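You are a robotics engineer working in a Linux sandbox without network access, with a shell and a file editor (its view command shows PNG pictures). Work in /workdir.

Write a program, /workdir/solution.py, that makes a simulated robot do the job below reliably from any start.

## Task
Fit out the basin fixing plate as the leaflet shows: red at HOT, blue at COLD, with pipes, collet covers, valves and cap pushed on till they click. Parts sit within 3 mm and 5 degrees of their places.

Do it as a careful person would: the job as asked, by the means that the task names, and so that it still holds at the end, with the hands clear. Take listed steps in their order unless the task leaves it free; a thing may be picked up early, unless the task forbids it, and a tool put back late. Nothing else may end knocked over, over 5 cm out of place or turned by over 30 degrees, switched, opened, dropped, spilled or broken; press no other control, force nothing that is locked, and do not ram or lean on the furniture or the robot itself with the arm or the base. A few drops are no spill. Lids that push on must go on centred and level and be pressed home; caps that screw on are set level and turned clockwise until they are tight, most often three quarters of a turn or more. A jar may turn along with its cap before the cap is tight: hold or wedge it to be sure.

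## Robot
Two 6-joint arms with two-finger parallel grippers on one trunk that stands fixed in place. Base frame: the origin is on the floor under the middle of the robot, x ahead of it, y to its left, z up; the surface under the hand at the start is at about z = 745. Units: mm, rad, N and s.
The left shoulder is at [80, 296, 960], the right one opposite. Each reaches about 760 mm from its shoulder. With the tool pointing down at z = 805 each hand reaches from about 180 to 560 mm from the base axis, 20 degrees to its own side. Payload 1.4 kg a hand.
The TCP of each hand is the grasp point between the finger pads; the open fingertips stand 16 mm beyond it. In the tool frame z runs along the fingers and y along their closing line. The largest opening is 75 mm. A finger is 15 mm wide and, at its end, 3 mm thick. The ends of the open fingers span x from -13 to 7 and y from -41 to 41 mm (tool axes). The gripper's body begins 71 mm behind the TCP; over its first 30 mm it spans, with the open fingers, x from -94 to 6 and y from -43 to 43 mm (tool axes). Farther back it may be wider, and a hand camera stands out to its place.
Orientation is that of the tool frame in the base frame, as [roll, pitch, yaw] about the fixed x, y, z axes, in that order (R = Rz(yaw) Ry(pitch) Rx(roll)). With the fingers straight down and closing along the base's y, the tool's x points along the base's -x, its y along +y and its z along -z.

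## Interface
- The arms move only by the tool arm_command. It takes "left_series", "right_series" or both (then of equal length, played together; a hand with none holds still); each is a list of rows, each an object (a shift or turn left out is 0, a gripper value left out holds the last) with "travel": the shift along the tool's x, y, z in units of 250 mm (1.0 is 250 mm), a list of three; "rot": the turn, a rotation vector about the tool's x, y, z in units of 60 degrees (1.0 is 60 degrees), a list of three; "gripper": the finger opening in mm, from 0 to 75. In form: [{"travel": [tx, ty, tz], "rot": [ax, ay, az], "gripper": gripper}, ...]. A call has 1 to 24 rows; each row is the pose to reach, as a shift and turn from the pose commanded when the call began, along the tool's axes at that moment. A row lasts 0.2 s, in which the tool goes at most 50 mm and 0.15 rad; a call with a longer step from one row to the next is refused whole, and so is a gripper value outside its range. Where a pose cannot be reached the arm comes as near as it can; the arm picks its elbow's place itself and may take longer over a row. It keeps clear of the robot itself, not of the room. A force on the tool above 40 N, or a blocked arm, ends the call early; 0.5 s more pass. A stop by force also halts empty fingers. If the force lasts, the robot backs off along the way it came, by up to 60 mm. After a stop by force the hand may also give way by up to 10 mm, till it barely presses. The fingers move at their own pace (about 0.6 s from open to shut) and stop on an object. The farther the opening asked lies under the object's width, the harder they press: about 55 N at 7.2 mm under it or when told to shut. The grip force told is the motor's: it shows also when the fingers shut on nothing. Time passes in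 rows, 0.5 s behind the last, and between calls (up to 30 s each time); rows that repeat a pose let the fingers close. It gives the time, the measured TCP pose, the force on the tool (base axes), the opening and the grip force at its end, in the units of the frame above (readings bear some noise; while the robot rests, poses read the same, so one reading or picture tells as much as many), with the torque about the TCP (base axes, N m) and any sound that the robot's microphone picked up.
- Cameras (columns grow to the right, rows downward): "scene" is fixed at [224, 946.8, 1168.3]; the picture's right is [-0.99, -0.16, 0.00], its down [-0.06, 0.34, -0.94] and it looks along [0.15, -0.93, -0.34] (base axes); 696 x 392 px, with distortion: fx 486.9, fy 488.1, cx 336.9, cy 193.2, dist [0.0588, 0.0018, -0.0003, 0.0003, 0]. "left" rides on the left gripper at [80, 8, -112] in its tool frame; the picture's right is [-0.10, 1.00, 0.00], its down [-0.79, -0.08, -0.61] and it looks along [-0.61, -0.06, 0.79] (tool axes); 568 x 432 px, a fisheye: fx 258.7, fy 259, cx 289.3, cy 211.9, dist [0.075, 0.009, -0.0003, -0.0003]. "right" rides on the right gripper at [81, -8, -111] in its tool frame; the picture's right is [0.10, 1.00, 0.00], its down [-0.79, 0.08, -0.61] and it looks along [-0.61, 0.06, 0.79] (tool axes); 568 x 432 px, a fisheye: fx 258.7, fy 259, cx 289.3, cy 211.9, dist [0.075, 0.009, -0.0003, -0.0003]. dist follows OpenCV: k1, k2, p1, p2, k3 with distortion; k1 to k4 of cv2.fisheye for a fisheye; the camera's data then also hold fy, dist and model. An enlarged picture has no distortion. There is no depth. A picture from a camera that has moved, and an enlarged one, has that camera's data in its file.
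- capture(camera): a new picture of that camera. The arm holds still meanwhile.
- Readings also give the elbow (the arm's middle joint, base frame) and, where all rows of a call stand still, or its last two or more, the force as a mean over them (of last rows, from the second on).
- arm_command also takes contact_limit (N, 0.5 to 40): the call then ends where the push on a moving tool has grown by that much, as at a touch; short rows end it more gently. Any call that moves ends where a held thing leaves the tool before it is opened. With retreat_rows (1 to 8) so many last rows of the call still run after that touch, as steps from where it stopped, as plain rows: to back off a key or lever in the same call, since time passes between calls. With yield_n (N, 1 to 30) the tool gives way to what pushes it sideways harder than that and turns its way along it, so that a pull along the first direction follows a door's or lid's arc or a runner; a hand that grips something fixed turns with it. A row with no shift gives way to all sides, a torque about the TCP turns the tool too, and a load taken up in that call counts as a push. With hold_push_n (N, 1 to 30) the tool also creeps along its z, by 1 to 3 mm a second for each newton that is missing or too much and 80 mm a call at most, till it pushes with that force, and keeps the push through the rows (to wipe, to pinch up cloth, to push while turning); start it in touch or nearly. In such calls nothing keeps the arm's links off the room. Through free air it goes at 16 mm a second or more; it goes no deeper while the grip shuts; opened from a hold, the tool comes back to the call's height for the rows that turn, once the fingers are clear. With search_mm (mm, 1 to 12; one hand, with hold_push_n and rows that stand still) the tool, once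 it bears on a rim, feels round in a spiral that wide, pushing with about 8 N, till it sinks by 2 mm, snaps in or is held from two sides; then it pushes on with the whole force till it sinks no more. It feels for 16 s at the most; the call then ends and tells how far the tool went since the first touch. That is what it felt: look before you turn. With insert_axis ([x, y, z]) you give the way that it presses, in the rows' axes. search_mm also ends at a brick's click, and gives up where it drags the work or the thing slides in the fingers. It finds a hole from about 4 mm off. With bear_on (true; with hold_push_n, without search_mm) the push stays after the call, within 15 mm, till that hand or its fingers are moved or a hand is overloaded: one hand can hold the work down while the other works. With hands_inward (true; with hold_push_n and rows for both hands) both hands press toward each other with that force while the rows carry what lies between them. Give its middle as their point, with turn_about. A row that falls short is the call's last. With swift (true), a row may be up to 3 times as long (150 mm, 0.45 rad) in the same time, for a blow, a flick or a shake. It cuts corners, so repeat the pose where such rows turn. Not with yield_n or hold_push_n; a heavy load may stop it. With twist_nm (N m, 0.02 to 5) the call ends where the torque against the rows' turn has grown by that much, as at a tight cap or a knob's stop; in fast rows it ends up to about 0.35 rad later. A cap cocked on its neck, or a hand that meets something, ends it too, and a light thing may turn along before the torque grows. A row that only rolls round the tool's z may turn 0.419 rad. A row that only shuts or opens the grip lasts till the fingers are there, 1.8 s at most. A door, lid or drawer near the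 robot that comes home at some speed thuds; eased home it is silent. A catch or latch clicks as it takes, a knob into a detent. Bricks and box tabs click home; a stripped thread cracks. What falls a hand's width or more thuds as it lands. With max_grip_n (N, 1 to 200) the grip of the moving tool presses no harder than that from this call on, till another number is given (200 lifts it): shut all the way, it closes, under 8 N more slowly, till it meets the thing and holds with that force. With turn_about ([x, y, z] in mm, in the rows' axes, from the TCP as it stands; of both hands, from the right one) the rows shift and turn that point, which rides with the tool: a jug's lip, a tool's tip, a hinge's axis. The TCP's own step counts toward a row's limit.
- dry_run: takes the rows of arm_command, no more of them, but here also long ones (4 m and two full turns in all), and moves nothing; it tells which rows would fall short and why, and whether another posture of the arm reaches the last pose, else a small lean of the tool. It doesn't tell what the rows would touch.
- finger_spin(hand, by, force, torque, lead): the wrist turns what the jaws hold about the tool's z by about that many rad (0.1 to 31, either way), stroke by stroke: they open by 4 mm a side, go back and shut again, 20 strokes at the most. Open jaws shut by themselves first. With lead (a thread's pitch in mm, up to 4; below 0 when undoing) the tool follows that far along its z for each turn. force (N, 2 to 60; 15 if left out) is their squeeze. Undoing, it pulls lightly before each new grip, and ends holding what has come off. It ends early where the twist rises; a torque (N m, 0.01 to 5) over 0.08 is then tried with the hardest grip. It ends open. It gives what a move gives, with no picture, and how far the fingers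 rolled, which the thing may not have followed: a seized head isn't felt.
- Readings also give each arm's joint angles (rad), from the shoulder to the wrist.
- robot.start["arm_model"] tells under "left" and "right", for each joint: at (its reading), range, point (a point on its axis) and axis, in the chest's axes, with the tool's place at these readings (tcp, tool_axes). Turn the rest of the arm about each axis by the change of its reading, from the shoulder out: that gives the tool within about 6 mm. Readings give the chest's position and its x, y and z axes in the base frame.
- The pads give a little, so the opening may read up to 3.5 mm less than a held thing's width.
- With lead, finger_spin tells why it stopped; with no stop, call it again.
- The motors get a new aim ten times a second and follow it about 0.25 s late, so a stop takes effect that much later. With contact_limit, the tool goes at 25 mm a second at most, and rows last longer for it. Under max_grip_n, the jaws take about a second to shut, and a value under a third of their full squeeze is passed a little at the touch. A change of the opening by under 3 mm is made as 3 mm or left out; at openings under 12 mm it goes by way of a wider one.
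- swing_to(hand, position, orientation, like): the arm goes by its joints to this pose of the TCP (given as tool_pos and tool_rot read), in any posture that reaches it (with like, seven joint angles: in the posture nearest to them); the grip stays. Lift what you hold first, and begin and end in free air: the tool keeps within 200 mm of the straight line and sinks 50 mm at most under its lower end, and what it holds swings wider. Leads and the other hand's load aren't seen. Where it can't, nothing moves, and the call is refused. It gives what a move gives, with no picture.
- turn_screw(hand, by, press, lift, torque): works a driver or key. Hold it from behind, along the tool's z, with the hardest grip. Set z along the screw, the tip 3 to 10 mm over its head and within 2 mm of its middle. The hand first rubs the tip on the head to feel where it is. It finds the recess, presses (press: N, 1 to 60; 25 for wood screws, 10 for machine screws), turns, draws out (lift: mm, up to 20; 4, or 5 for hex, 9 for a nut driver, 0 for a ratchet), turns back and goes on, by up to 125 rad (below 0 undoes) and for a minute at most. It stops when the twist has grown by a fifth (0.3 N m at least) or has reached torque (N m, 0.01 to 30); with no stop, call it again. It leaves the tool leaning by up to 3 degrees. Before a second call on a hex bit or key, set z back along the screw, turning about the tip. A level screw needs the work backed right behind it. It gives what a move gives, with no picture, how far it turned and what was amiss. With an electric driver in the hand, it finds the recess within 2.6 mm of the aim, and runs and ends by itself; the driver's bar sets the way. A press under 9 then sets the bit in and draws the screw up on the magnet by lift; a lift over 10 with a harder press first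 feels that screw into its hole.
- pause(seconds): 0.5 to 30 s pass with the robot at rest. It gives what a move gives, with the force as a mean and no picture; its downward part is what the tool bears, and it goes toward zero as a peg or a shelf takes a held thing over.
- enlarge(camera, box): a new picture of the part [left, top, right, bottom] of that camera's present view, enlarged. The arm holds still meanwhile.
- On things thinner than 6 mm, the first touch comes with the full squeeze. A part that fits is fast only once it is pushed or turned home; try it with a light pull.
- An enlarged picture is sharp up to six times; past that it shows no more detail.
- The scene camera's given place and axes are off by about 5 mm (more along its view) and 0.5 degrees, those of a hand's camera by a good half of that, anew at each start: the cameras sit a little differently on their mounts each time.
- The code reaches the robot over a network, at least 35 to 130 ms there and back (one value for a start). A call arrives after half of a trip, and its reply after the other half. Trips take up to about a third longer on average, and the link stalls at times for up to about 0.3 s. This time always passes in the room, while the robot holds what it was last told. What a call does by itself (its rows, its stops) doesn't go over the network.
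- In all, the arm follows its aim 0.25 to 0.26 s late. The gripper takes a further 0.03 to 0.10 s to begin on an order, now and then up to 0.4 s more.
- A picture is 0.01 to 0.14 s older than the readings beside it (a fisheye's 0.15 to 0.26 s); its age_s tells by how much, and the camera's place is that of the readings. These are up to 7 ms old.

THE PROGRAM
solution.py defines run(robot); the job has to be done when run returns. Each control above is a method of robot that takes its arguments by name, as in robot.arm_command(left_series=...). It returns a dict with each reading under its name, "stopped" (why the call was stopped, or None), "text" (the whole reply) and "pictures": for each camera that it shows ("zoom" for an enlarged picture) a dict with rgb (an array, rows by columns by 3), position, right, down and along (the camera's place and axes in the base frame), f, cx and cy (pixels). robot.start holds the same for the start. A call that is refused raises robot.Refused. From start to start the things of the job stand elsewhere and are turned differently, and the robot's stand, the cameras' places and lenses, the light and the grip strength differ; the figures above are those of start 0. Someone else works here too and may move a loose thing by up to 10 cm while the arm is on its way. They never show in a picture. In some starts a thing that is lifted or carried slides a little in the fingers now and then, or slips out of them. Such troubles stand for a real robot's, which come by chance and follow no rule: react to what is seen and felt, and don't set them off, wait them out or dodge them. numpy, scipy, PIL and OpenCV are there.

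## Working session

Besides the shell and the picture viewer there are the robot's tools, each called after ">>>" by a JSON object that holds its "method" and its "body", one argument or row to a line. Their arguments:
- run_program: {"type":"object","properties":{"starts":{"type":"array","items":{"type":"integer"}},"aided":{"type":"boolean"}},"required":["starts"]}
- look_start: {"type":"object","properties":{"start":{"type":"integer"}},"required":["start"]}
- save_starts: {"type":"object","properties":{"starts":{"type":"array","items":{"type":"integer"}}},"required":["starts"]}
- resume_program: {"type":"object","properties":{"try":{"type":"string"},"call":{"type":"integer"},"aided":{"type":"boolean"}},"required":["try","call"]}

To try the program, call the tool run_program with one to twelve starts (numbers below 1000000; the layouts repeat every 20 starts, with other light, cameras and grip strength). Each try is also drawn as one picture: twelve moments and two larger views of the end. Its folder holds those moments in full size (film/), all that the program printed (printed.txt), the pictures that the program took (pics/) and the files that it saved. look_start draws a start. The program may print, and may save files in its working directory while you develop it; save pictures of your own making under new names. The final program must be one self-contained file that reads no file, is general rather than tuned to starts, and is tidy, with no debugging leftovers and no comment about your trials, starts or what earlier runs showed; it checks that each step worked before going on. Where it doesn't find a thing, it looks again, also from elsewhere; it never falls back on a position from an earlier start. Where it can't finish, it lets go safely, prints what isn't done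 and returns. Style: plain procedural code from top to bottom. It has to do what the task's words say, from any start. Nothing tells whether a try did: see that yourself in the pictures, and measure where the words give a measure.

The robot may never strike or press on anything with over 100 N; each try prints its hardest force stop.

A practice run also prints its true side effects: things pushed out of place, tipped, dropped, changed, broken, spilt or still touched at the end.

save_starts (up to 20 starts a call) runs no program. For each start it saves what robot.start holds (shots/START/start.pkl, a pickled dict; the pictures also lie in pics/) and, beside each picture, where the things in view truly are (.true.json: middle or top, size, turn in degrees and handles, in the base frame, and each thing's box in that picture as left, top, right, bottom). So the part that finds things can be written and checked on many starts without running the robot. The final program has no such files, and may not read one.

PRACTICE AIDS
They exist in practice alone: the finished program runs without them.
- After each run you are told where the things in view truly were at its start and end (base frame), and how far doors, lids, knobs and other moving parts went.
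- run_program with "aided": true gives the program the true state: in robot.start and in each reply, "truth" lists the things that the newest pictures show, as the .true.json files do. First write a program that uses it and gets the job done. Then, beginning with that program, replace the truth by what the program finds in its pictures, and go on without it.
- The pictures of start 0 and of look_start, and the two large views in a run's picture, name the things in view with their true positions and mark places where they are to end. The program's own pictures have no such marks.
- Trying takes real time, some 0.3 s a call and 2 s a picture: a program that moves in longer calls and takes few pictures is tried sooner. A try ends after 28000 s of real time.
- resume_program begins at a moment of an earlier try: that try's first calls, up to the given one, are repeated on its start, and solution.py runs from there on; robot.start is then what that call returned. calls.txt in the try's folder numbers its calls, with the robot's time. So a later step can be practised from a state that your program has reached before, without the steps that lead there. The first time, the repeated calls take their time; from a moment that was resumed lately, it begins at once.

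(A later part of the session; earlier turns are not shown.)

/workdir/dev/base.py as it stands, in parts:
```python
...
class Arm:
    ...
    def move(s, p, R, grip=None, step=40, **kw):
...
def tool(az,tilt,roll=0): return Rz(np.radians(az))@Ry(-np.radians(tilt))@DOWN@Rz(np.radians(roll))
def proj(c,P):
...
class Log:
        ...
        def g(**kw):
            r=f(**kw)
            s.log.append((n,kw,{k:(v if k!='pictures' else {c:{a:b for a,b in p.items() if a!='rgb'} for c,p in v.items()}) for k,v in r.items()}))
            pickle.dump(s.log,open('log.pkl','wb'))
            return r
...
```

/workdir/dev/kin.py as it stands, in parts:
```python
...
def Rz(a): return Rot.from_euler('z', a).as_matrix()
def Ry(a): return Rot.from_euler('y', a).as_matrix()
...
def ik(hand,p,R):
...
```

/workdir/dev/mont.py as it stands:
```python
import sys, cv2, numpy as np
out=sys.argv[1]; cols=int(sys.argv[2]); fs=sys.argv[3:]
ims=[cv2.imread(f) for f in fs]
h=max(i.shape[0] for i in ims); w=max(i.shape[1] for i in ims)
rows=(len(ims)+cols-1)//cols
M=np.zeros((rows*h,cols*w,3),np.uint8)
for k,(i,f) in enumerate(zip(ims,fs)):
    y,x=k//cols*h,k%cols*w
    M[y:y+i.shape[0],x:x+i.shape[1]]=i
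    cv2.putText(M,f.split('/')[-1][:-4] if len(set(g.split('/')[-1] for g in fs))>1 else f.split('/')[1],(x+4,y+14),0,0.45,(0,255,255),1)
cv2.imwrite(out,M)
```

```bash
cd /workdir; python3 -c "
import pickle
L=pickle.load(open('runs/005_start0/log.pkl','rb'))
for i,(n,kw,r) in enumerate(L[:16]):
    print(i+1,n,len(kw.get('left_series',[])),r.get('stopped'),r.get('left_tool_pos'),r.get('left_joint angles'),[l for l in r['text'].split('\n') if not l.startswith(('left_','right_','chest','time'))])
print(L[-3][2]['text'])
print(L[-2][2])
"; P=runs/005_start0/pics; python3 dev/mont.py /tmp/m.png 2 $P/*_zoom.png
```

```text
1 arm_command 7 None [327.6, 481.0, 1017.5] [-0.538, 0.358, 0.0, 1.25, 1.517, 1.581, -0.379] ['left hand out of reach, approached as far as the arm can: row 7 (row 7: joint 4 at its end (1 is at the shoulder); short by 20.0 mm and 0.017 rad)', "left joints allow a turn about the tool's z of: [1.571, -2.618]"]
2 arm_command 3 None [287.6, 512.4, 976.7] [-0.545, 0.195, 0.0, 1.658, 1.192, 1.859, -0.407] ["left joints allow a turn about the tool's z of: [1.571, -2.618]"]
3 arm_command 1 None [292.1, 518.9, 977.9] [-0.545, 0.194, 0.0, 1.66, 1.161, 1.878, -0.41] ["left joints allow a turn about the tool's z of: [1.571, -2.618]"]
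4 enlarge 0 None None None ['2.69 times; it has an f, cx and cy of its own']
5 arm_command 13 None [290.6, 520.4, 978.9] [-0.471, -0.002, 0.0, 1.925, 1.115, 1.888, -1.869] ["left joints allow a turn about the tool's z of: [0.0, -4.189]"]
6 arm_command 1 None [290.6, 520.7, 977.8] [-0.473, -0.005, 0.0, 1.936, 1.108, 1.888, -1.899] ["left joints allow a turn about the tool's z of: [0.0, -4.189]"]
7 enlarge 0 None None None ['2.68 times; it has an f, cx and cy of its own']
8 arm_command 24 None [290.0, 523.9, 979.4] [-0.712, 0.126, 0.0, 1.681, 1.148, 1.873, 0.815] ["left joints allow a turn about the tool's z of: [3.142, -1.222]"]
9 arm_command 1 None [289.6, 522.4, 979.2] [-0.723, 0.106, 0.0, 1.703, 1.148, 1.871, 0.934] ["left joints allow a turn about the tool's z of: [3.142, -1.047]"]
10 arm_command 1 None [289.9, 522.8, 979.1] [-0.724, 0.105, 0.0, 1.703, 1.148, 1.871, 0.955] ["left joints allow a turn about the tool's z of: [3.142, -1.047]"]
11 enlarge 0 None None None ['2.69 times; it has an f, cx and cy of its own']
12 arm_command 13 None [326.1, 432.1, 996.4] [-0.417, 0.243, 0.0, 1.484, 1.395, 1.585, -0.239] ["left joints allow a turn about the tool's z of: [1.745, -2.443]"]
13 arm_command 5 None [389.7, 282.8, 947.2] [0.052, 0.41, 0.0, 1.463, 1.281, 1.574, 0.017] ["left joints allow a turn about the tool's z of: [2.094, -2.094]"]
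14 pause 0 None [390.1, 281.6, 947.3] [0.052, 0.41, 0.0, 1.461, 1.281, 1.574, 0.031] []
15 capture 0 None None None ['taken']
16 arm_command 4 None [478.1, 380.3, 897.3] [-0.192, 0.813, 0.0, 1.007, 1.299, 1.58, 0.045] ["left joints allow a turn about the tool's z of: [2.094, -2.094]"]
time_s: 121.4
left_tool_pos: [297.5, 431.8, 990.9]
left_tool_rot: [3.135, -0.009, -2.618]
left_contact_force: [1.2, -0.5, -1.7]
left_mean force: [0.78, 0.8, -1.2]
left_ft_torque: [0.09, 0.0, 0.03]
left_gripper_width: 75.0
left_grip_force: 0.0
left_joint angles: [-0.504, 0.173, 0.0, 1.595, 1.382, 1.578, 0.017]
left_elbow: [117.0, 331.9, 1219.9]
right_tool_pos: [398.0, -298.0, 952.8]
right_tool_rot: [3.133, 0.007, -3.129]
right_contact_force: [-8.4, 0.6, -3.2]
right_mean force: [-8.04, -0.06, -2.68]
right_ft_torque: [0.04, -0.03, 0.05]
right_gripper_width: 75.0
right_grip_force: 0.1
right_joint angles: [0.003, 0.422, 0.0, 1.419, 1.293, 1.562, -0.01]
right_elbow: [187.9, -300.1, 1201.0]
chest position: [-0.0, -0.0, 959.9]
chest axes: [[1.0, 0.0, 0.0], [0.0, 1.0, 0.0], [0.0, 0.0, 1.0]]
{'stopped': None, 'text': 'taken', 'taken': '', 'pictures': {'right': {'position': array([ 316.3, -307.7, 1062. ]), 'right': array([-0.1115,  0.9938,  0.0077]), 'down': array([0.7821, 0.0829, 0.6175]), 'along': array([ 0.613 ,  0.0748, -0.7864]), 'f': 258.7, 'cx': 289.3, 'cy': 211.9, 'fy': 259.0, 'dist': array([ 0.075 ,  0.009 , -0.0003, -0.0003]), 'model': 'fisheye', 'age_s': 0.172}}}
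```

View /tmp/m.png

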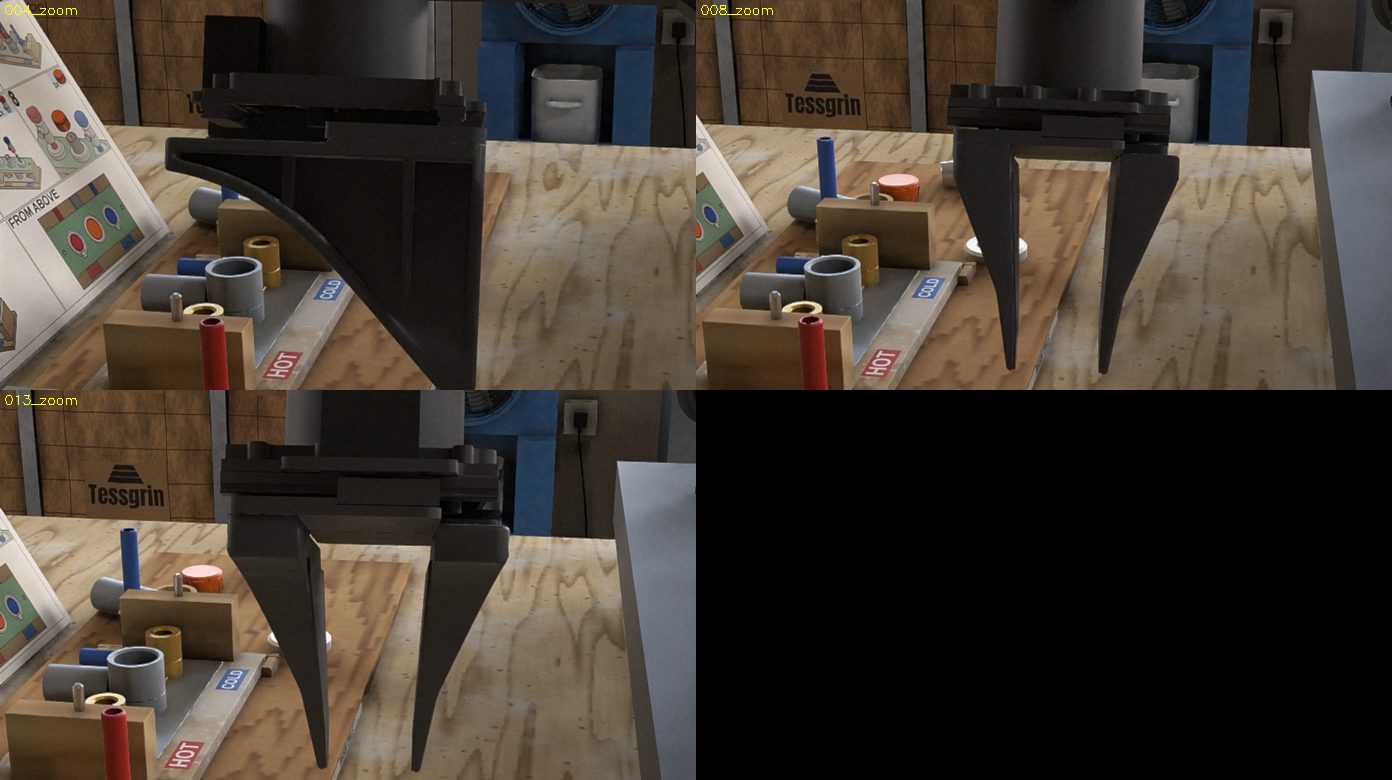

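```bash
cd /workdir
cat > dev/ba.py <<'EOF'
import sys,pickle,glob,json,numpy as np,cv2
from scipy.spatial.transform import Rotation as Rot
from scipy.optimize import least_squares
from scipy.sparse import lil_matrix
np.set_printoptions(precision=2,suppress=True,linewidth=200)
run=sys.argv[1]
L=pickle.load(open(run+'/log.pkl','rb'))
fs=sorted(f for f in glob.glob(run+'/pics/*.png') if ('left' in f or 'right' in f) and '000_' not in f)
caps=[(i,kw['camera'],r) for i,(n,kw,r) in enumerate(L) if n=='capture' and kw['camera']!='scene']
assert len(fs)==len(caps)
def rays(c,uv):
    x=(uv-[c['cx'],c['cy']])/[c['f'],c['fy']]; d=np.linalg.norm(x,axis=1); th=d.copy(); k=c['dist']
    for _ in range(8): th=d/(1+k[0]*th**2+k[1]*th**4+k[2]*th**6+k[3]*th**8)
    return np.c_[x/d[:,None]*np.sin(th)[:,None],np.cos(th)]
sift=cv2.SIFT_create(4000,contrastThreshold=0.012)
V=[]
for f,(i,h,r) in zip(fs,caps):
    c=r['pictures'][h]; im=cv2.imread(f); g=cv2.cvtColor(im,cv2.COLOR_BGR2GRAY)
    m=np.full(g.shape,255,np.uint8)
    cv2.fillPoly(m,[np.array([[228,160],[245,180],[245,290],[340,290],[345,165],[370,165],[480,290],[420,431],[170,431],[110,285]])],0)
    kp,de=sift.detectAndCompute(g,m); uv=np.array([k.pt for k in kp])
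    de=np.sqrt(de/de.sum(1,keepdims=True))
    V.append(dict(h=h,c=c,R=np.stack([c['right'],c['down'],c['along']],1),p=c['position'],b=rays(c,uv),de=de,rd=L[i-1][2],f=f))
par={}
def find(a):
    while par.setdefault(a,a)!=a: a=par[a]
    return a
bf=cv2.BFMatcher()
for i in range(len(V)):
    for j in range(i):
        if np.linalg.norm(V[i]['p']-V[j]['p'])>330: continue
        ms=[m for m,n in bf.knnMatch(V[i]['de'],V[j]['de'],k=2) if m.distance<0.75*n.distance]
        if len(ms)<25: continue
        a=np.array([m.queryIdx for m in ms]);b=np.array([m.trainIdx for m in ms])
        A=V[i]['b'][a];B=V[j]['b'][b]
        E,inl=cv2.findEssentialMat(A[:,:2]/A[:,2:],B[:,:2]/B[:,2:],np.eye(3),cv2.RANSAC,0.999,0.004)
        if inl is None or inl.sum()<20: continue
        for x,y in zip(a[inl[:,0]>0],b[inl[:,0]>0]): par[find((i,x))]=find((j,y))
T={}
for k in list(par): T.setdefault(find(k),[]).append(k)
T=[t for t in T.values() if len(t)>=3 and len(set(i for i,_ in t))==len(t)]
X=[];obs=[]
for t in T:
    A=np.zeros((3,3));b=np.zeros(3);ds=[]
    for i,k in t:
        d=V[i]['R']@V[i]['b'][k];M=np.eye(3)-np.outer(d,d);A+=M;b+=M@V[i]['p'];ds.append(d)
    if np.linalg.eigvalsh(A)[0]<0.03: continue
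    x=np.linalg.solve(A,b)
    if max(np.linalg.norm(d-(x-V[i]['p'])/np.linalg.norm(x-V[i]['p'])) for d,(i,k) in zip(ds,t))>0.15: continue
    obs+=[(i,len(X),*V[i]['b'][k]) for i,k in t];X.append(x)
X=np.array(X);obs=np.array(obs);ci=obs[:,0].astype(int);pi=obs[:,1].astype(int);B=obs[:,2:];n=len(V)
print(len(X),len(obs),np.bincount(ci))
R=np.array([v['R'] for v in V]);P=np.array([v['p'] for v in V]);P0=P.copy()
def hat(v):
    z=np.zeros(len(v));return np.stack([z,-v[:,2],v[:,1],v[:,2],z,-v[:,0],-v[:,1],v[:,0],z],1).reshape(-1,3,3)
for it in range(40):
    d=X[pi]-P[ci];r=np.linalg.norm(d,axis=1);u=d/r[:,None];m=np.einsum('nij,nj->ni',R[ci],B)
    e=(u-m)*260;s=max(0.4,20*0.75**it);w=1/(1+(e**2).sum(1)/s**2)**(1 if it<15 else 2)
    JX=260*(np.eye(3)-u[:,:,None]*u[:,None])/r[:,None,None];JC=np.concatenate([260*hat(m),-JX],2)
    U=np.zeros((n,6,6));gc=np.zeros((n,6));Vv=np.zeros((len(X),3,3))+1e-5*np.eye(3);gx=np.zeros((len(X),3));W=np.zeros((n,6,len(X),3))
    np.add.at(U,ci,w[:,None,None]*JC.transpose(0,2,1)@JC);np.add.at(gc,ci,w[:,None]*np.einsum('nij,ni->nj',JC,e))
    np.add.at(Vv,pi,w[:,None,None]*JX.transpose(0,2,1)@JX);np.add.at(gx,pi,w[:,None]*np.einsum('nij,ni->nj',JX,e))
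    W[ci,:,pi,:]=w[:,None,None]*JC.transpose(0,2,1)@JX
    U[:,3:,3:]+=np.eye(3)*1e-2;gc[:,3:]+=1e-2*(P-P0);U+=1e-3*np.eye(6)
    Vi=np.linalg.inv(Vv);W=W.reshape(6*n,len(X),3);Y=np.einsum('apj,pjk->apk',W,Vi).reshape(6*n,-1);W=W.reshape(6*n,-1)
    from scipy.linalg import block_diag
    dc=-np.linalg.solve(block_diag(*U)-Y@W.T,gc.ravel()-Y@gx.ravel());dx=-np.einsum('pjk,pk->pj',Vi,gx+(W.T@dc).reshape(-1,3))
    dc=dc.reshape(n,6);R=Rot.from_rotvec(dc[:,:3]).as_matrix()@R;P=P+dc[:,3:];X=X+dx
print('median err',np.median(np.linalg.norm(e,axis=1)))
good=np.bincount(pi,w>0.3)>=3
pickle.dump(dict(R=R,P=P,X=X[good],V=[{k:v[k] for k in('h','c','R','p','rd','f')} for v in V]),open(run+'/ba.pkl','wb'))
EOF
time python3 dev/ba.py runs/005_start0
cat > dev/ba2.py <<'EOF'
import sys,pickle,numpy as np,cv2
from scipy.spatial.transform import Rotation as Rot
np.set_printoptions(precision=2,suppress=True,linewidth=200)
D=pickle.load(open(sys.argv[1]+'/ba.pkl','rb'));X=D['X'];R=D['R'];P=D['P']
m=(X[:,0]>200)&(X[:,0]<640)&(abs(X[:,1])<500)&(abs(X[:,2]-750)<30);Y=X[m]
rng=np.random.default_rng(0);best=(0,)
for _ in range(3000):
    a=Y[rng.choice(len(Y),3)];n=np.cross(a[1]-a[0],a[2]-a[0]);n/=np.linalg.norm(n)+1e-9
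    i=abs((Y-a[0])@n)<0.8
    if i.sum()>best[0] and abs(n[2])>.9: best=(i.sum(),i)
Z=Y[best[1]];c=Z.mean(0);n=np.linalg.svd(Z-c)[2][2];n*=np.sign(n[2]);print(best[0],len(Y),n,c)
Q=Rot.align_vectors([[0,0,1]],[n])[0].as_matrix()
h=((Y-c)@n);print(np.histogram(h,np.arange(-14.5,15))[0])
z0=745 if (h>8).sum()>(h<-8).sum() else 757
P=(P-c)@Q.T+[c[0],c[1],z0];R=Q@R
for v,r,p in zip(D['V'],R,P):
    h=v['h'];E=r@v['R'].T;tp=np.array(v['rd'][h+'_tool_pos']);tR=Rot.from_euler('xyz',v['rd'][h+'_tool_rot']).as_matrix()
    t=p+E@(tp-v['p']);w=np.degrees(Rot.from_matrix(E).as_rotvec())
    print(h[0],tp.round(0),'dTCP',(t-tp).round(1),'w',w.round(1),'wtool',(tR.T@w).round(1),np.delete(v['rd'][h+'_joint angles'],2))
D['R2']=R;D['P2']=P;pickle.dump(D,open(sys.argv[1]+'/ba.pkl','wb'))
EOF
python3 dev/ba2.py runs/005_start0
```

```text
1839 9681 [382 256 244 280 296 329 299 326 260 367 404 238 326 217 183 385 444 275 288 301 285 224 214 204 326 335 417 288 344 297 191 456]
median err 0.16802078725111355
314 830 [ 0.   -0.02  1.  ] [343.49 -87.46 740.54]
[  0   0   0   0   0   0   0   0   0   0   1   0  10  49 251  52  10   1   0   0   0   1   3   7   8  29 143  88  33]
l [390. 282. 947.] dTCP [3.8 2.3 3.6] w [ 0.2 -3.3 -2.5] wtool [-0.3 -3.3  2.5] [0.05 0.41 1.46 1.28 1.57 0.03]
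l [477. 381. 899.] dTCP [5.5 4.1 3.3] w [ 0.7 -3.1 -2.4] wtool [ 0.1 -3.2  2.4] [-0.19  0.81  1.    1.31  1.58  0.04]
l [517. 309. 903.] dTCP [5.8 3.4 3. ] w [ 0.3 -2.9 -2.2] wtool [-1.7 -2.4  2.2] [ 0.03  1.    0.65  1.47  1.58 -0.5 ]
l [511. 178. 898.] dTCP [ 3.2 -1.5  3. ] w [-0.2 -3.  -2.5] wtool [-0.2 -3.   2.6] [0.26 1.   0.66 1.4  1.57 0.06]
l [518. 106. 862.] dTCP [ 0.9 -3.3  3.9] w [-0.2 -2.9 -2.4] wtool [-0.3 -2.8  2.5] [0.4  0.95 0.88 1.08 1.58 0.04]
l [516.  49. 868.] dTCP [-0.9 -3.5  4.4] w [-0.2 -3.  -2.4] wtool [-0.3 -2.8  2.7] [0.5  0.95 0.87 1.   1.58 0.04]
l [539. -11. 860.] dTCP [-1.3 -2.6  5.1] w [-0.  -3.1 -1.9] wtool [-0.2 -2.6  2.4] [0.58 0.91 1.05 0.61 1.59 0.04]
l [543.  50. 886.] dTCP [-0.1 -1.2  6.5] w [ 0.2 -3.1 -1.7] wtool [-0.3 -2.7  2.3] [0.48 0.74 1.24 0.57 1.59 0.04]
l [494.  51. 923.] dTCP [ 0.1 -4.3  5.5] w [-0.2 -3.3 -2.3] wtool [ 1.  -3.   2.5] [0.48 0.85 0.83 1.18 1.59 0.54]
l [492.  50. 910.] dTCP [ 1.4 -0.5  4.3] w [-0.5 -2.8 -2.1] wtool [-1.9 -2.   2.2] [ 0.58  0.9   0.81  1.19  1.6  -0.55]
l [426.  80. 884.] dTCP [ 1.3 -3.1  1.9] w [-0.7 -3.  -2.5] wtool [-0.7 -3.   2.5] [0.54 0.87 0.96 1.32 1.58 0.07]
l [344. 182. 842.] dTCP [2.7 0.1 2. ] w [-0.6 -3.2 -2.4] wtool [-0.6 -3.2  2.3] [0.39 0.44 1.85 0.87 1.58 0.04]
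l [344. 182. 841.] dTCP [ 4.6 -1.8  3. ] w [-0.2 -3.4 -2.6] wtool [ 2.3 -2.6  2.6] [0.28 0.37 1.95 0.83 1.58 0.95]
l [346. 184. 841.] dTCP [4.8 3.3 3.4] w [-0.7 -3.  -2.2] wtool [-2.8 -1.2  2.1] [ 0.5   0.39  1.94  0.84  1.58 -0.89]
l [345. 179. 843.] dTCP [0.5 0.3 6.6] w [ 0.1 -3.4 -2.2] wtool [-0.2 -3.1  2.6] [0.41 0.03 2.41 0.19 1.59 0.03]
l [394. 280. 948.] dTCP [4.2 2.1 3.7] w [ 0.1 -3.3 -2.4] wtool [-0.2 -3.3  2.4] [0.06 0.4  1.46 1.26 1.57 0.04]
r [ 395. -300.  952.] dTCP [ 2.5  1.4 10.2] w [-1.7 -2.4  1. ] wtool [ 1.7 -2.4 -1. ] [ 0.    0.42  1.42  1.3   1.57 -0.01]
r [ 479. -400.  904.] dTCP [ 2.3  0.1 10.4] w [-1.9 -1.8  1.1] wtool [ 1.4 -2.2 -1.1] [-0.24  0.86  0.91  1.36  1.57  0.01]
r [ 520. -330.  906.] dTCP [ 4.   1.4 11.5] w [-1.6 -2.3  0.9] wtool [ 2.5 -1.3 -0.9] [-0.02  1.03  0.58  1.51  1.57 -0.53]
r [ 516. -199.  901.] dTCP [ 3.6  4.3 10.6] w [-1.4 -2.6  1.1] wtool [ 1.8 -2.2 -1.3] [0.21 1.02 0.62 1.44 1.57 0.02]
r [ 525. -127.  869.] dTCP [ 3.1  5.1 10.2] w [-1.4 -2.7  0.8] wtool [ 2.  -2.  -1.3] [0.35 0.94 0.88 1.09 1.57 0.01]
r [524. -70. 870.] dTCP [ 2.1  5.4 10.8] w [-1.3 -2.8  0.7] wtool [ 2.  -1.9 -1.4] [0.46 0.94 0.89 1.   1.57 0.01]
r [547. -11. 866.] dTCP [ 1.5  2.1 10.4] w [-1.3 -2.8 -0. ] wtool [ 2.1 -1.8 -1.3] [0.53 0.88 1.08 0.61 1.57 0.01]
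r [550. -71. 891.] dTCP [ 0.8  1.4 11.3] w [-1.5 -2.8 -0.2] wtool [ 2.2 -1.9 -1.2] [0.44 0.72 1.25 0.58 1.57 0.01]
r [502. -72. 928.] dTCP [ 3.1  2.8 10.8] w [-1.5 -2.9  0.5] wtool [ 1.1 -2.9 -1.1] [0.44 0.84 0.84 1.18 1.58 0.51]
r [499. -72. 908.] dTCP [ 4.5  4.9 11.2] w [-1.  -2.9  0.5] wtool [ 2.9 -0.5 -1. ] [ 0.53  0.89  0.83  1.2   1.58 -0.58]
r [433. -98. 889.] dTCP [5.9 7.4 8.6] w [-1.  -3.   1.3] wtool [ 2.2 -2.3 -1.3] [0.5  0.85 0.98 1.33 1.58 0.04]
r [ 348. -201.  845.] dTCP [5.3 4.7 8.9] w [-1.2 -2.7  1.2] wtool [ 2.1 -2.2 -1.1] [ 0.34  0.43  1.85  0.88  1.58 -0.01]
r [ 349. -200.  846.] dTCP [3.3 4.  8.3] w [-1.5 -2.5  1.4] wtool [-0.4 -2.9 -1.3] [0.22 0.37 1.94 0.85 1.58 0.9 ]
r [ 349. -202.  846.] dTCP [ 6.3  5.7 10.5] w [-0.7 -2.9  0.8] wtool [ 3.   0.2 -0.8] [ 0.45  0.36  1.95  0.85  1.57 -0.94]
r [ 348. -198.  847.] dTCP [-0.2  3.  11.4] w [-1.4 -2.8  0.4] wtool [ 1.9 -2.1 -1.5] [ 0.34  0.01  2.42  0.21  1.55 -0.03]
r [ 398. -298.  953.] dTCP [ 2.8  2.7 10.2] w [-1.5 -2.5  1.2] wtool [ 1.6 -2.5 -1.2] [ 0.    0.42  1.42  1.29  1.56 -0.01]
real	0m15.220s
user	0m23.614s
sys	0m0.535s
```

```bash
cd /workdir; cat > dev/ba3.py <<'EOF'
import sys,pickle,numpy as np
sys.path.insert(0,'dev')
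from kin import *
from scipy.optimize import least_squares
np.set_printoptions(precision=2,suppress=True,linewidth=200)
D=pickle.load(open(sys.argv[1]+'/ba.pkl','rb'));R=D['R2'];P=D['P2'];V=D['V']
def fk(hand,q,full=False):
    s=1 if hand=='left' else -1
    A=Rz(-s*q[0]);o=np.array([60,300*s,960.]);ax=[np.array([0,0,-s])];pt=[o]
    o=o+A@[20,0,0];ax.append(A[:,1]);pt.append(o);A=A@Ry(q[1]);o=o+A@[0,0,264];ax.append(A[:,1]);pt.append(o)
    A=A@Ry(q[2]-np.pi/2);o=o+A@[245,0,60];ax.append(A[:,1]);pt.append(o);A=A@Ry(q[3]);o=o+A@[74,0,0];ax.append(s*A[:,2]);pt.append(o)
    A=A@Rz(s*(q[4]-np.pi/2))@np.array([[0,0,1],[0,1,0],[-1,0,0.]])@Rz(-s*q[5]);ax.append(-s*A[:,2]);pt.append(o)
    p=o+A@[44,0,166.3]
    return (p,A,np.array(ax),np.array(pt)) if full else (p,A)
M={}
for h in('left','right'):
    a=[];b=[]
    for v in V:
        if v['h']!=h: continue
        tp=np.array(v['rd'][h+'_tool_pos']);tR=Rot.from_euler('xyz',v['rd'][h+'_tool_rot']).as_matrix()
        a.append(tR.T@(v['p']-tp));b.append(tR.T@v['R'])
    M[h]=(np.mean(a,0),Rot.from_matrix(np.array(b)).mean().as_matrix());print(h,M[h][0],np.std(a,0),np.degrees(np.std((Rot.from_matrix(np.array(b))*Rot.from_matrix(M[h][1]).inv()).as_rotvec(),0)))
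for v in V:
    h=v['h'];tR=Rot.from_matrix(v['R']).as_matrix()@M[h][1].T;v['q']=ik(h,v['p']-tR@M[h][0],tR)[0]
    p,A,ax,pt=fk(h,v['q'],True)
    com=[(pt[1]+pt[2])/2,(pt[2]+pt[3])/2,(pt[3]+pt[4])/2,pt[4],pt[4]+A@[0,0,70]];ms=[1.4,1.0,0.45,0.35,0.7]
    v['g']=np.array([sum(ax[j]@np.cross(c-pt[j],[0,0,-9.8*m])/1000 for c,m in list(zip(com,ms))[max(j-1,0):]) for j in range(6)])
    F=np.array(v['rd'][h+'_mean force']);Tq=np.array(v['rd'][h+'_ft_torque'])
    v['tau']=np.array([ax[j]@(np.cross(p-pt[j],F)/1000+Tq) for j in range(6)])
print(np.array([np.r_[v['q']-np.delete(v['rd'][v['h']+'_joint angles'],2)]*1000 for v in V]).std(0))
def res(x,mode):
    S=Rot.from_rotvec(x[:3]).as_matrix();out=[]
    for v,r,p in zip(V,R,P):
        h=v['h'];y=x[7:31] if h=='left' else x[31:55]
        q=v['q']+y[:6]+(mode>0)*y[12:18]*v['g']+(mode>1)*y[18:24]*np.tanh(v['tau']/np.array([.3,.3,.3,.05,.05,.05]))
        tp,A=fk(h,q);cp=tp+A@(M[h][0]+y[6:9]);cR=A@Rot.from_rotvec(y[9:12]).as_matrix()@M[h][1]
        pp=S@(p-[450,0,757])*(1+x[6])+[450,0,757]+x[3:6]
        out.append(np.r_[(pp-cp),Rot.from_matrix(S@r@cR.T).as_rotvec()*57.3*3])
    pr=np.r_[np.ones(6)*.04,np.ones(3)*2,np.ones(3)*.006,np.ones(6)*.005,np.ones(6)*.005]
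    return np.r_[np.ravel(out)/0.3,x[7:]/np.r_[pr,pr],x[:2]/.002,x[5]/1]
for mode in range(3):
    s=least_squares(res,np.zeros(55),args=(mode,));e=s.fun[:6*len(V)].reshape(-1,6)*.3*[1,1,1,1/3,1/3,1/3]
    print('mode',mode,'rms',e.std(0),'sim',s.x[:3]*57.3,s.x[3:6],s.x[6]*100)
    for y in (s.x[7:31],s.x[31:]): print('  off',y[:6]*57.3,'cam',y[6:9],y[9:12]*57.3,'comp',y[12:18]*57.3,'bl',y[18:]*57.3)
print(np.c_[e,[v['tau'] for v in V]])
EOF
python3 dev/ba3.py runs/005_start0
```

```text
left [  79.17    8.05 -112.55] [0.16 0.22 0.11] [0.05 0.04 0.04]
right [  80.88   -7.58 -109.91] [0.16 0.2  0.16] [0.04 0.04 0.04]
[0.68 0.77 0.94 0.69 0.94 0.73]
mode 0 rms [0.58 0.75 0.33 0.12 0.16 0.16] sim [0.04 0.81 0.02] [ 0.76 -6.95 -5.87] -0.3067295766235998
  off [ 0.82  0.65 -0.01 -2.9   0.51 -1.42] cam [ 3.4  -2.08 -2.64] [0.15 0.03 0.18] comp [ 0. -0.  0. -0. -0.  0.] bl [-0. -0.  0.  0.  0. -0.]
  off [ 0.06  0.55  0.13 -1.87  1.56 -1.05] cam [ 0.26  0.31 -7.8 ] [ 0.15 -0.22 -0.04] comp [0. 0. 0. 0. 0. 0.] bl [0. 0. 0. 0. 0. 0.]
mode 1 rms [0.56 0.74 0.26 0.1  0.08 0.16] sim [0.08 0.81 0.04] [ 0.03 -6.65 -4.31] -0.37980877529948315
  off [ 0.85 -0.46  1.   -2.58  0.56 -1.37] cam [ 3.36 -2.13 -1.94] [ 0.15 -0.01  0.18] comp [-0.    0.08 -0.22  0.42 -0.02  0.  ] bl [ 0. -0.  0.  0. -0.  0.]
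  off [ 0.11 -0.13 -0.06 -1.65  1.54 -1.02] cam [-0.04  0.34 -7.09] [ 0.14 -0.25 -0.04] comp [ 0.    0.04  0.04  0.28 -0.04  0.  ] bl [0. 0. 0. 0. 0. 0.]
mode 2 rms [0.46 0.53 0.21 0.12 0.07 0.13] sim [0.07 0.71 0.03] [ 0.31 -6.48 -4.04] -0.27608290292854676
  off [ 0.79 -0.65  1.39 -2.75  0.6  -1.42] cam [ 3.15 -2.1  -2.39] [ 0.16 -0.04  0.18] comp [-0.    0.09 -0.25  0.42 -0.02 -0.  ] bl [ 0.15 -0.1   0.09 -0.04  0.07  0.02]
  off [ 0.11 -0.37  0.37 -1.77  1.6  -0.99] cam [-0.14  0.21 -7.31] [ 0.13 -0.25 -0.04] comp [ 0.    0.05 -0.01  0.31 -0.04  0.  ] bl [ 0.22 -0.09  0.07 -0.01  0.07  0.01]
[[-0.24  0.06  0.3  -0.08  0.07 -0.03  0.08  0.78  2.03  1.4   0.01 -0.08]
 [-0.94  0.94  0.22 -0.24 -0.18 -0.01 -0.06  1.47  2.88  2.31  0.05 -0.09]
 [ 0.73 -0.32 -0.2  -0.05 -0.02  0.03 -0.33  1.61  2.75  2.64 -0.04  0.28]
 [ 0.44  0.36 -0.09 -0.03  0.03 -0.07  0.17  1.08  1.72  1.62 -0.09 -0.07]
 [-0.28 -0.47  0.43  0.03  0.05  0.01  0.23 -0.47 -1.8  -1.86 -0.15  0.13]
 [-0.22 -0.27 -0.15  0.13  0.06 -0.11  0.21  1.43  1.8   1.33 -0.1  -0.03]
 [ 0.58  0.07 -0.38  0.14 -0.    0.06  0.03 -0.81 -2.79 -2.46 -0.06  0.07]
 [ 0.33  0.28 -0.09  0.05  0.06  0.06 -0.14 -0.81 -2.4  -1.89  0.03  0.05]
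 [ 0.19  0.1   0.08  0.1  -0.1   0.06  0.3   1.81  3.34  2.99  0.04 -0.36]
 [ 0.55  0.52  0.05 -0.05  0.03  0.26  0.11 -1.37 -2.37 -2.07  0.   -0.16]
 [-0.   -1.24  0.54  0.09 -0.08 -0.09  0.03 -1.09 -2.9  -2.69  0.06 -0.04]
 [-0.33 -0.81 -0.19 -0.01 -0.07  0.01 -0.06 -0.47 -2.02 -1.46  0.03  0.12]
 [-0.57 -0.36 -0.02  0.09 -0.1  -0.2  -0.01 -0.51 -1.97 -1.36 -0.02  0.16]
 [ 0.16  0.09 -0.02  0.01  0.01  0.27 -0.03 -0.51 -1.99 -1.38  0.08 -0.15]
 [-0.47 -0.6  -0.21  0.14  0.01 -0.1   0.09 -0.38 -1.8  -1.11 -0.09 -0.05]
 [ 0.07  0.02  0.01 -0.11  0.    0.03  0.09  0.75  2.24  1.56 -0.02 -0.09]
 [-0.35  0.06  0.11  0.22  0.   -0.02 -0.07  0.92  2.41  1.7   0.13 -0.13]
 [-0.07 -0.4   0.14  0.23 -0.    0.02 -0.    1.48  2.88  2.41 -0.01 -0.05]
 [-0.4   0.13  0.08  0.11 -0.11 -0.1  -0.13  0.4   1.13  1.35 -0.05  0.19]
 [-0.58  0.81  0.02  0.14 -0.01  0.17 -0.02  0.64  0.96  0.9   0.   -0.08]
 [ 0.03  0.31  0.11 -0.1  -0.03 -0.07  0.25 -1.07 -2.69 -2.56 -0.12  0.11]
 [-0.09  0.21 -0.43 -0.17  0.07  0.07  0.21  0.38 -0.13 -0.35 -0.08 -0.02]
 [ 0.01  0.18 -0.24 -0.08 -0.02  0.16 -0.28 -1.04 -3.01 -2.54  0.05 -0.01]
 [ 0.17 -0.37 -0.11 -0.07 -0.06 -0.07 -0.13 -0.84 -2.52 -1.98  0.02  0.07]
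 [ 0.83 -1.27 -0.18 -0.07 -0.12 -0.15  0.12  1.84  3.45  3.07  0.12 -0.33]
 [ 0.62 -0.61  0.29 -0.1  -0.11 -0.29  0.06 -1.04 -2.45 -2.39 -0.04 -0.23]
 [ 0.69  0.74  0.05 -0.13 -0.21  0.06  0.29 -1.19 -2.81 -2.5  -0.03 -0.02]
 [ 0.38  0.56  0.26 -0.12  0.08 -0.05  0.16 -0.4  -1.91 -1.39 -0.02  0.07]
 [-0.94  0.49  0.    0.03  0.03  0.21  0.06 -0.35 -1.69 -1.21 -0.05  0.13]
 [ 0.16  0.37  0.04 -0.   -0.02 -0.31  0.03 -0.39 -2.01 -1.47  0.07 -0.18]
 [-0.33 -0.05  0.04 -0.07  0.07  0.09  0.25 -0.37 -1.75 -1.08 -0.15 -0.04]
 [-0.12  0.45 -0.11  0.24 -0.09  0.09  0.04  0.88  2.53  1.79 -0.03 -0.05]]
```

```bash
cd /workdir
cat >> dev/kin.py <<'EOF'
def fk(hand,q,full=False):
    s=1 if hand=='left' else -1
    A=Rz(-s*q[0]);o=np.array([60,300*s,960.]);ax=[np.array([0,0,-s])];pt=[o]
    o=o+A@[20,0,0];ax.append(A[:,1]);pt.append(o);A=A@Ry(q[1]);o=o+A@[0,0,264];ax.append(A[:,1]);pt.append(o)
    A=A@Ry(q[2]-np.pi/2);o=o+A@[245,0,60];ax.append(A[:,1]);pt.append(o);A=A@Ry(q[3]);o=o+A@[74,0,0];ax.append(s*A[:,2]);pt.append(o)
    A=A@Rz(s*(q[4]-np.pi/2))@np.array([[0,0,1],[0,1,0],[-1,0,0.]])@Rz(-s*q[5]);ax.append(-s*A[:,2]);pt.append(o)
    p=o+A@[44,0,166.3]
    return (p,A,np.array(ax),np.array(pt)) if full else (p,A)
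EOF
python3 - <<'EOF'
import re
k=open('dev/kin.py').read()
k=re.sub(r"if __name__=='__main__':.*?(?=def fk)","",k,flags=re.S)
open('dev/kin.py','w').write(k)
EOF
cat dev/base.py dev/kin.py > solution.py; cat >> solution.py <<'EOF'
def run(robot):
    np.set_printoptions(precision=0,suppress=True,linewidth=200)
    robot=Log(robot)
    L=Arm(robot,'left')
    def rd(r): return np.delete(r['left_joint angles'],2)
    def go(q,**kw):
        r=L.move(*fk('left',q),**kw); return r
    q=ik('left',np.array([500,150,920.]),tool(-20,25))[0]
    def show(tag,r): print(tag,r['time_s'],((rd(r)-q)*1000),np.array(r['left_tool_pos'])-fk('left',q)[0],np.array(r['left_contact_force']))
    show('go',go(q))
    for t in (.5,.5,1,2,4): show('pause',robot.pause(seconds=t))
    for d in (0.06,-0.06):
        q=q+d; show('step%.3f'%d,go(q))
        for t in (.5,1,2): show('pause',robot.pause(seconds=t))
    for d in [0.005]*10+[-0.005]*10:
        q=q+d; show('step%.3f'%d,go(q))
    show('pause',robot.pause(seconds=2))
    for p,t in (((350,200,820),0),((600,100,900),40)):
        q=ik('left',np.array(p,float),tool(-20,t))[0]; go(q)
        for d in (0.06,-0.06):
            q=q+d; show('step%.3f'%d,go(q)); show('pause',robot.pause(seconds=2))
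    print(robot.dry_run(left_series=[{"travel":[0,0,0]}])['text'])
    print(robot.dry_run(left_series=[{"travel":[0,0,2]}])['text'])
EOF
```

```text
(no output)
```

>>> {"method": "run_program", "body": {
  "starts": [0,1]
}}

```text
start 0: the program ran to its end; ended at 65 s after 47 calls; force stops 0; side effects: none; picture: runs/006_start0/film.png
truly, at the start (base frame, mm): chrome pipe rose middle [493.0, 310.0, 763.0], turned -81.0 degrees; chrome pipe rose middle [408.0, 193.0, 763.0], turned -177.0 degrees; moisture board patch middle [590.0, 360.0, 779.0], turned -90.0 degrees; waste pipe collar middle [441.0, -110.0, 762.0], turned 96.0 degrees; hot tail pipe middle [480.0, 260.0, 807.0], turned -90.0 degrees; hot collet cover middle [461.0, -200.0, 762.0], turned -144.0 degrees; hot stop valve middle [347.0, 352.0, 763.0], turned -94.0 degrees; cold tail pipe middle [595.0, -120.0, 807.0], turned -90.0 degrees; cold collet cover middle [298.0, 201.0, 750.0], turned -66.0 degrees; cold stop valve middle [504.0, -308.0, 771.0], turned -58.0 degrees; waste tail pipe middle [608.0, -161.0, 773.0], turned -116.0 degrees; waste test cap middle [567.0, -249.0, 767.0], turned 144.0 degrees; basin fixing plate middle [530.0, 70.0, 798.0], turned -90.0 degrees; basin tails board middle [510.0, 70.0, 762.0], turned -90.0 degrees
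truly, at the end (base frame, mm): chrome pipe rose middle [493.0, 310.0, 763.0], turned -81.0 degrees; chrome pipe rose middle [408.0, 193.0, 763.0], turned -177.0 degrees; moisture board patch middle [590.0, 360.0, 779.0], turned -90.0 degrees; waste pipe collar middle [441.0, -110.0, 762.0], turned 96.0 degrees; hot tail pipe middle [480.0, 260.0, 807.0], turned -90.0 degrees; hot collet cover middle [461.0, -200.0, 762.0], turned -144.0 degrees; hot stop valve middle [347.0, 352.0, 763.0], turned -94.0 degrees; cold tail pipe middle [595.0, -120.0, 807.0], turned -90.0 degrees; cold collet cover middle [298.0, 201.0, 750.0], turned -66.0 degrees; cold stop valve middle [504.0, -308.0, 771.0], turned -58.0 degrees; waste tail pipe middle [608.0, -161.0, 773.0], turned -116.0 degrees; waste test cap middle [567.0, -249.0, 767.0], turned 144.0 degrees; basin fixing plate middle [530.0, 70.0, 798.0], turned -90.0 degrees; basin tails board middle [510.0, 70.0, 762.0], turned -90.0 degrees; basin leaflet middle [773.0, 44.0, 878.0], turned -91.0 degrees
 [ 1. 24. 13. 23. 18. 15.] [ -9.   5. -16.] [ 0. -0. -2.]
pause 21.8 [ 1. 24.  8. 17. 11. 11.] [ -6.   3. -14.] [-1.  0. -2.]
pause 23.5 [ 1. 24.  8. 17. 11. 11.] [ -6.   3. -14.] [-0. -0. -3.]
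pause 26.1 [ 1. 24.  8. 17. 11. 11.] [ -6.   3. -14.] [-1.  0. -2.]
step0.005 27.0 [-2. 19.  3.  9.  6.  6.] [-3.  3. -9.] [ 2. -1. -0.]
step0.005 27.8 [-5. 14. -2.  4.  2.  1.] [-0.  3. -5.] [ 0. -0. -0.]
step0.005 28.7 [-5.  9. -7. -1. -3. -4.] [ 2.  2. -2.] [2. 0. 0.]
step0.005 29.5 [ -5.   4. -10.  -6.  -6.  -7.] [5. 0. 2.] [ 5. -1.  2.]
step0.005 30.4 [ -5.  -1.  -6. -11.  -7.  -8.] [ 5. -1.  3.] [ 4. -1.  1.]
step0.005 31.2 [ -8.  -6. -10. -13. -12. -10.] [ 7. -0.  6.] [3. 0. 2.]
step0.005 32.1 [ -8. -11. -15. -12. -14. -12.] [ 8. -1.  9.] [1. 0. 3.]
step0.005 33.0 [ -6. -16. -13. -12. -10. -11.] [ 8. -2. 11.] [0. 1. 2.]
step0.005 33.8 [ -5. -20. -14. -12. -12. -13.] [ 8. -2. 12.] [-1.  0.  2.]
step0.005 34.7 [ -5. -23.  -9. -13. -12. -14.] [ 8. -2. 13.] [-0.  1.  2.]
step-0.005 35.5 [ -2. -16.  -5.  -7.  -7.  -8.] [ 4. -1.  8.] [-2.  1.  0.]
step-0.005 36.4 [  1. -11.  -0.  -2.  -2.  -3.] [ 1. -1.  5.] [-5.  2. -0.]
step-0.005 37.2 [ 5. -6.  5.  3.  3.  1.] [-2. -1.  1.] [-2. -0.  0.]
step-0.005 38.1 [ 8. -1. 10.  8.  7.  6.] [-5. -0. -2.] [-5.  1. -4.]
step-0.005 39.1 [ 6.  4.  8. 13. 10. 11.] [-6.  1. -5.] [-4.  0. -1.]
step-0.005 40.0 [ 4.  9. 13. 15.  8. 12.] [-7.  2. -8.] [-3.  0. -1.]
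step-0.005 41.0 [ 5. 14. 18. 13. 10. 12.] [ -8.   2. -12.] [-2.  0. -3.]
step-0.005 41.9 [ 5. 19. 17. 13.  8. 13.] [ -9.   2. -14.] [-1. -1. -3.]
step-0.005 42.7 [ 5. 24. 17. 12.  9. 13.] [ -8.   2. -16.] [ 0. -0. -3.]
step-0.005 43.6 [ 8. 29. 13. 14. 11. 18.] [ -9.   0. -18.] [ 1. -1. -2.]
pause 46.2 [ 6. 29. 13. 14. 11. 17.] [ -9.   1. -18.] [-1. -2. -3.]
step0.060 49.0 [ -5. -18.  -5.  -7. -13. -14.] [ 5. -3.  4.] [-2.  1.  2.]
pause 51.7 [ -3. -11.  -5.  -2. -10. -14.] [ 4. -2.  3.] [-2.  1.  1.]
step-0.060 52.7 [ 5. 19. 10.  9. 16. 17.] [-8.  4. -6.] [ 0. -1. -3.]
pause 55.4 [ 3. 18. 10.  6.  7. 13.] [-7.  2. -6.] [ 1. -1. -2.]
step0.060 58.7 [ -2. -16.  -4. -19. -19. -18.] [ 6. -4. 11.] [1. 0. 1.]
pause 61.3 [ -1. -16.  -0. -15.  -8. -14.] [ 5. -3. 11.] [1. 0. 2.]
step-0.060 62.3 [ 2. 32. 27. 13. 17. 16.] [-11.   5. -28.] [ 1.  0. -3.]
pause 65.0 [ 0. 25. 23.  6.  8. 11.] [ -8.   4. -23.] [ 0. -0. -2.]
every row is in reach
left hand would fall short: row 1 (row 1: the arm is stretched; short by 378.0 mm and 0.0 rad; no clear posture reaches the last pose from here)

start 1: the program ran to its end; ended at 62 s after 47 calls; force stops 0; side effects: none; picture: runs/006_start1/film.png
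truly, at the start (base frame, mm): chrome pipe rose middle [512.0, 410.0, 763.0], turned -112.0 degrees; chrome pipe rose middle [305.0, -56.0, 751.0], turned 20.0 degrees; moisture board patch middle [590.0, 360.0, 779.0], turned -90.0 degrees; waste pipe collar middle [504.0, -352.0, 762.0], turned -78.0 degrees; hot tail pipe middle [480.0, 260.0, 807.0], turned -90.0 degrees; hot collet cover middle [286.0, -170.0, 750.0], turned -173.0 degrees; hot stop valve middle [328.0, 361.0, 759.0], turned 82.0 degrees; cold tail pipe middle [595.0, -120.0, 807.0], turned -90.0 degrees; cold collet cover middle [294.0, 114.0, 750.0], turned 73.0 degrees; cold stop valve middle [472.0, -291.0, 771.0], turned -119.0 degrees; waste tail pipe middle [580.0, -195.0, 802.0], turned -90.0 degrees; waste test cap middle [591.0, -318.0, 767.0], turned -85.0 degrees; basin fixing plate middle [530.0, 70.0, 798.0], turned -90.0 degrees; basin tails board middle [510.0, 70.0, 762.0], turned -90.0 degrees
truly, at the end (base frame, mm): chrome pipe rose middle [512.0, 410.0, 763.0], turned -112.0 degrees; chrome pipe rose middle [305.0, -56.0, 751.0], turned 20.0 degrees; moisture board patch middle [590.0, 360.0, 779.0], turned -90.0 degrees; waste pipe collar middle [504.0, -352.0, 762.0], turned -78.0 degrees; hot tail pipe middle [480.0, 260.0, 807.0], turned -90.0 degrees; hot collet cover middle [286.0, -170.0, 750.0], turned -173.0 degrees; hot stop valve middle [328.0, 361.0, 759.0], turned 82.0 degrees; cold tail pipe middle [595.0, -120.0, 807.0], turned -90.0 degrees; cold collet cover middle [294.0, 114.0, 750.0], turned 73.0 degrees; cold stop valve middle [472.0, -291.0, 771.0], turned -119.0 degrees; waste tail pipe middle [580.0, -195.0, 802.0], turned -90.0 degrees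; waste test cap middle [591.0, -318.0, 767.0], turned -85.0 degrees; basin fixing plate middle [530.0, 70.0, 798.0], turned -90.0 degrees; basin tails board middle [510.0, 70.0, 762.0], turned -90.0 degrees; basin leaflet middle [794.0, 24.0, 878.0], turned -88.0 degrees
1. 25. 15. 19. 16. 17.] [ -9.   5. -17.] [ 0. -0. -3.]
pause 21.1 [ 1. 24. 10. 17.  9. 13.] [ -7.   3. -15.] [ 0.  0. -2.]
pause 22.7 [ 1. 24. 10. 17.  9. 13.] [ -7.   3. -15.] [-0.  0. -2.]
pause 25.3 [ 1. 24. 10. 17.  9. 13.] [ -7.   3. -15.] [-0.  0. -3.]
step0.005 26.1 [-0. 19.  7. 12.  6.  8.] [ -5.   2. -11.] [ 2. -0. -1.]
step0.005 26.9 [-4. 14.  2.  7.  1.  3.] [-2.  3. -7.] [ 5. -1. -0.]
step0.005 27.6 [-7.  9. -3.  2. -3. -2.] [ 1.  3. -3.] [ 6. -3.  1.]
step0.005 28.4 [-7.  4. -8. -3. -8. -7.] [3. 1. 1.] [ 5. -0.  2.]
step0.005 29.2 [ -8.  -1. -12.  -8. -11. -12.] [6. 0. 4.] [ 2. -0.  2.]
step0.005 30.0 [-10.  -6. -10. -13. -16. -12.] [ 7. -0.  6.] [ 3. -1.  2.]
step0.005 30.8 [ -9. -11.  -9. -18. -16. -12.] [ 8. -1.  8.] [ 3. -0.  1.]
step0.005 31.6 [ -9. -15. -11. -17. -19. -11.] [ 9. -1. 10.] [2. 0. 2.]
step0.005 32.4 [ -7. -18. -14. -14. -17. -11.] [ 9. -2. 12.] [-2.  2.  2.]
step0.005 33.2 [ -9. -23. -10. -17. -15. -13.] [ 9. -1. 13.] [1. 1. 3.]
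step-0.005 34.0 [ -4. -16.  -4. -10. -10.  -6.] [ 5. -1.  8.] [1. 0. 1.]
step-0.005 34.8 [ -0. -11.   1.  -5.  -5.  -3.] [ 2. -1.  5.] [-4.  2. -0.]
step-0.005 35.5 [ 1. -6.  6. -0. -2.  2.] [-1. -0.  1.] [-1. -0. -1.]
step-0.005 36.3 [ 6. -1. 11.  5.  3.  7.] [-4. -0. -2.] [-3.  0. -2.]
step-0.005 37.1 [ 6.  4. 15. 10.  6. 12.] [-7.  1. -6.] [-2.  1. -2.]
step-0.005 37.9 [ 9.  9. 16. 13. 11. 12.] [-9.  0. -9.] [-3. -0. -1.]
step-0.005 38.7 [ 7. 14. 21. 13. 13. 12.] [-10.   2. -12.] [-2. -0. -2.]
step-0.005 39.5 [ 5. 19. 16. 16.  9. 12.] [ -9.   2. -14.] [-3.  1. -2.]
step-0.005 40.3 [ 5. 24. 12. 18.  9. 12.] [ -9.   2. -15.] [-1. -0. -3.]
step-0.005 41.1 [ 6. 27.  6. 23. 12. 13.] [ -9.   1. -16.] [-1. -1. -3.]
pause 43.7 [ 6. 27.  8. 17. 11. 13.] [ -8.   1. -15.] [ 1. -0. -2.]
step0.060 46.3 [ -7. -14. -10.  -9. -18. -19.] [ 7. -3.  4.] [-0.  1.  2.]
pause 48.9 [ -7. -14.  -8.  -7. -13. -14.] [ 6. -3.  4.] [0. 0. 3.]
step-0.060 49.9 [ 5. 16. 14. 15. 17. 13.] [-10.   4.  -6.] [ 1. -1. -2.]
pause 52.5 [ 5. 14. 14.  9. 12. 10.] [-8.  3. -6.] [ 1. -0. -2.]
step0.060 55.6 [ -2. -19.   3. -20. -21. -13.] [ 5. -4. 11.] [-0.  1.  1.]
pause 58.2 [ -1. -19.   5. -19. -14.  -6.] [ 4. -3. 11.] [ 2. -0.  1.]
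step-0.060 59.3 [-2. 25. 30.  6. 13. 14.] [-10.   6. -26.] [ 0. -0. -3.]
pause 61.9 [-2. 25. 29.  6.  6. 11.] [ -9.   5. -25.] [-1.  1. -3.]
every row is in reach
left hand would fall short: row 1 (row 1: the arm is stretched; short by 379.0 mm and 0.0 rad; no clear posture reaches the last pose from here)
```

```bash
cd /workdir
cat dev/base.py dev/kin.py > solution.py; cat >> solution.py <<'EOF'
def run(robot):
    T=robot.start['truth']
    if isinstance(T,dict): print(T.keys())
    pickle.dump(T,open('truth.pkl','wb'))
    print(str(T)[:300])
    S=robot.start['pictures']['scene']
    for h,s in (('left',1),('right',-1)):
        A=Arm(robot,h); A.move([250,330*s,1100],tool(10*s,25)); A.move([130,560*s,1200],tool(75*s,45))
    for t in T:
        c=np.array(t['centre'])
        if t['name']=='basin tails board': pts=[c+[x,y,0] for x in(-110,110) for y in(-410,410)]
        elif t['name']=='basin fixing plate': pts=[c+[x,y,-15] for x in(-35,35) for y in(-90,0,90)]
        elif t['name']=='moisture board patch': pts=[c+[0,y,0] for y in(-80,80)]
        elif 'leaflet' in t['name']: pts=[]
        else: pts=[c]
        for P in pts:
            u,v=proj(S,P)[0]
            if 0<u<696 and 0<v<392:
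                u=np.clip(u,59,636);v=np.clip(v,34,357)
                robot.enlarge(camera='scene',box=[int(u-58),int(v-32),int(u+58),int(v+33)])
EOF
```

```text
(no output)
```

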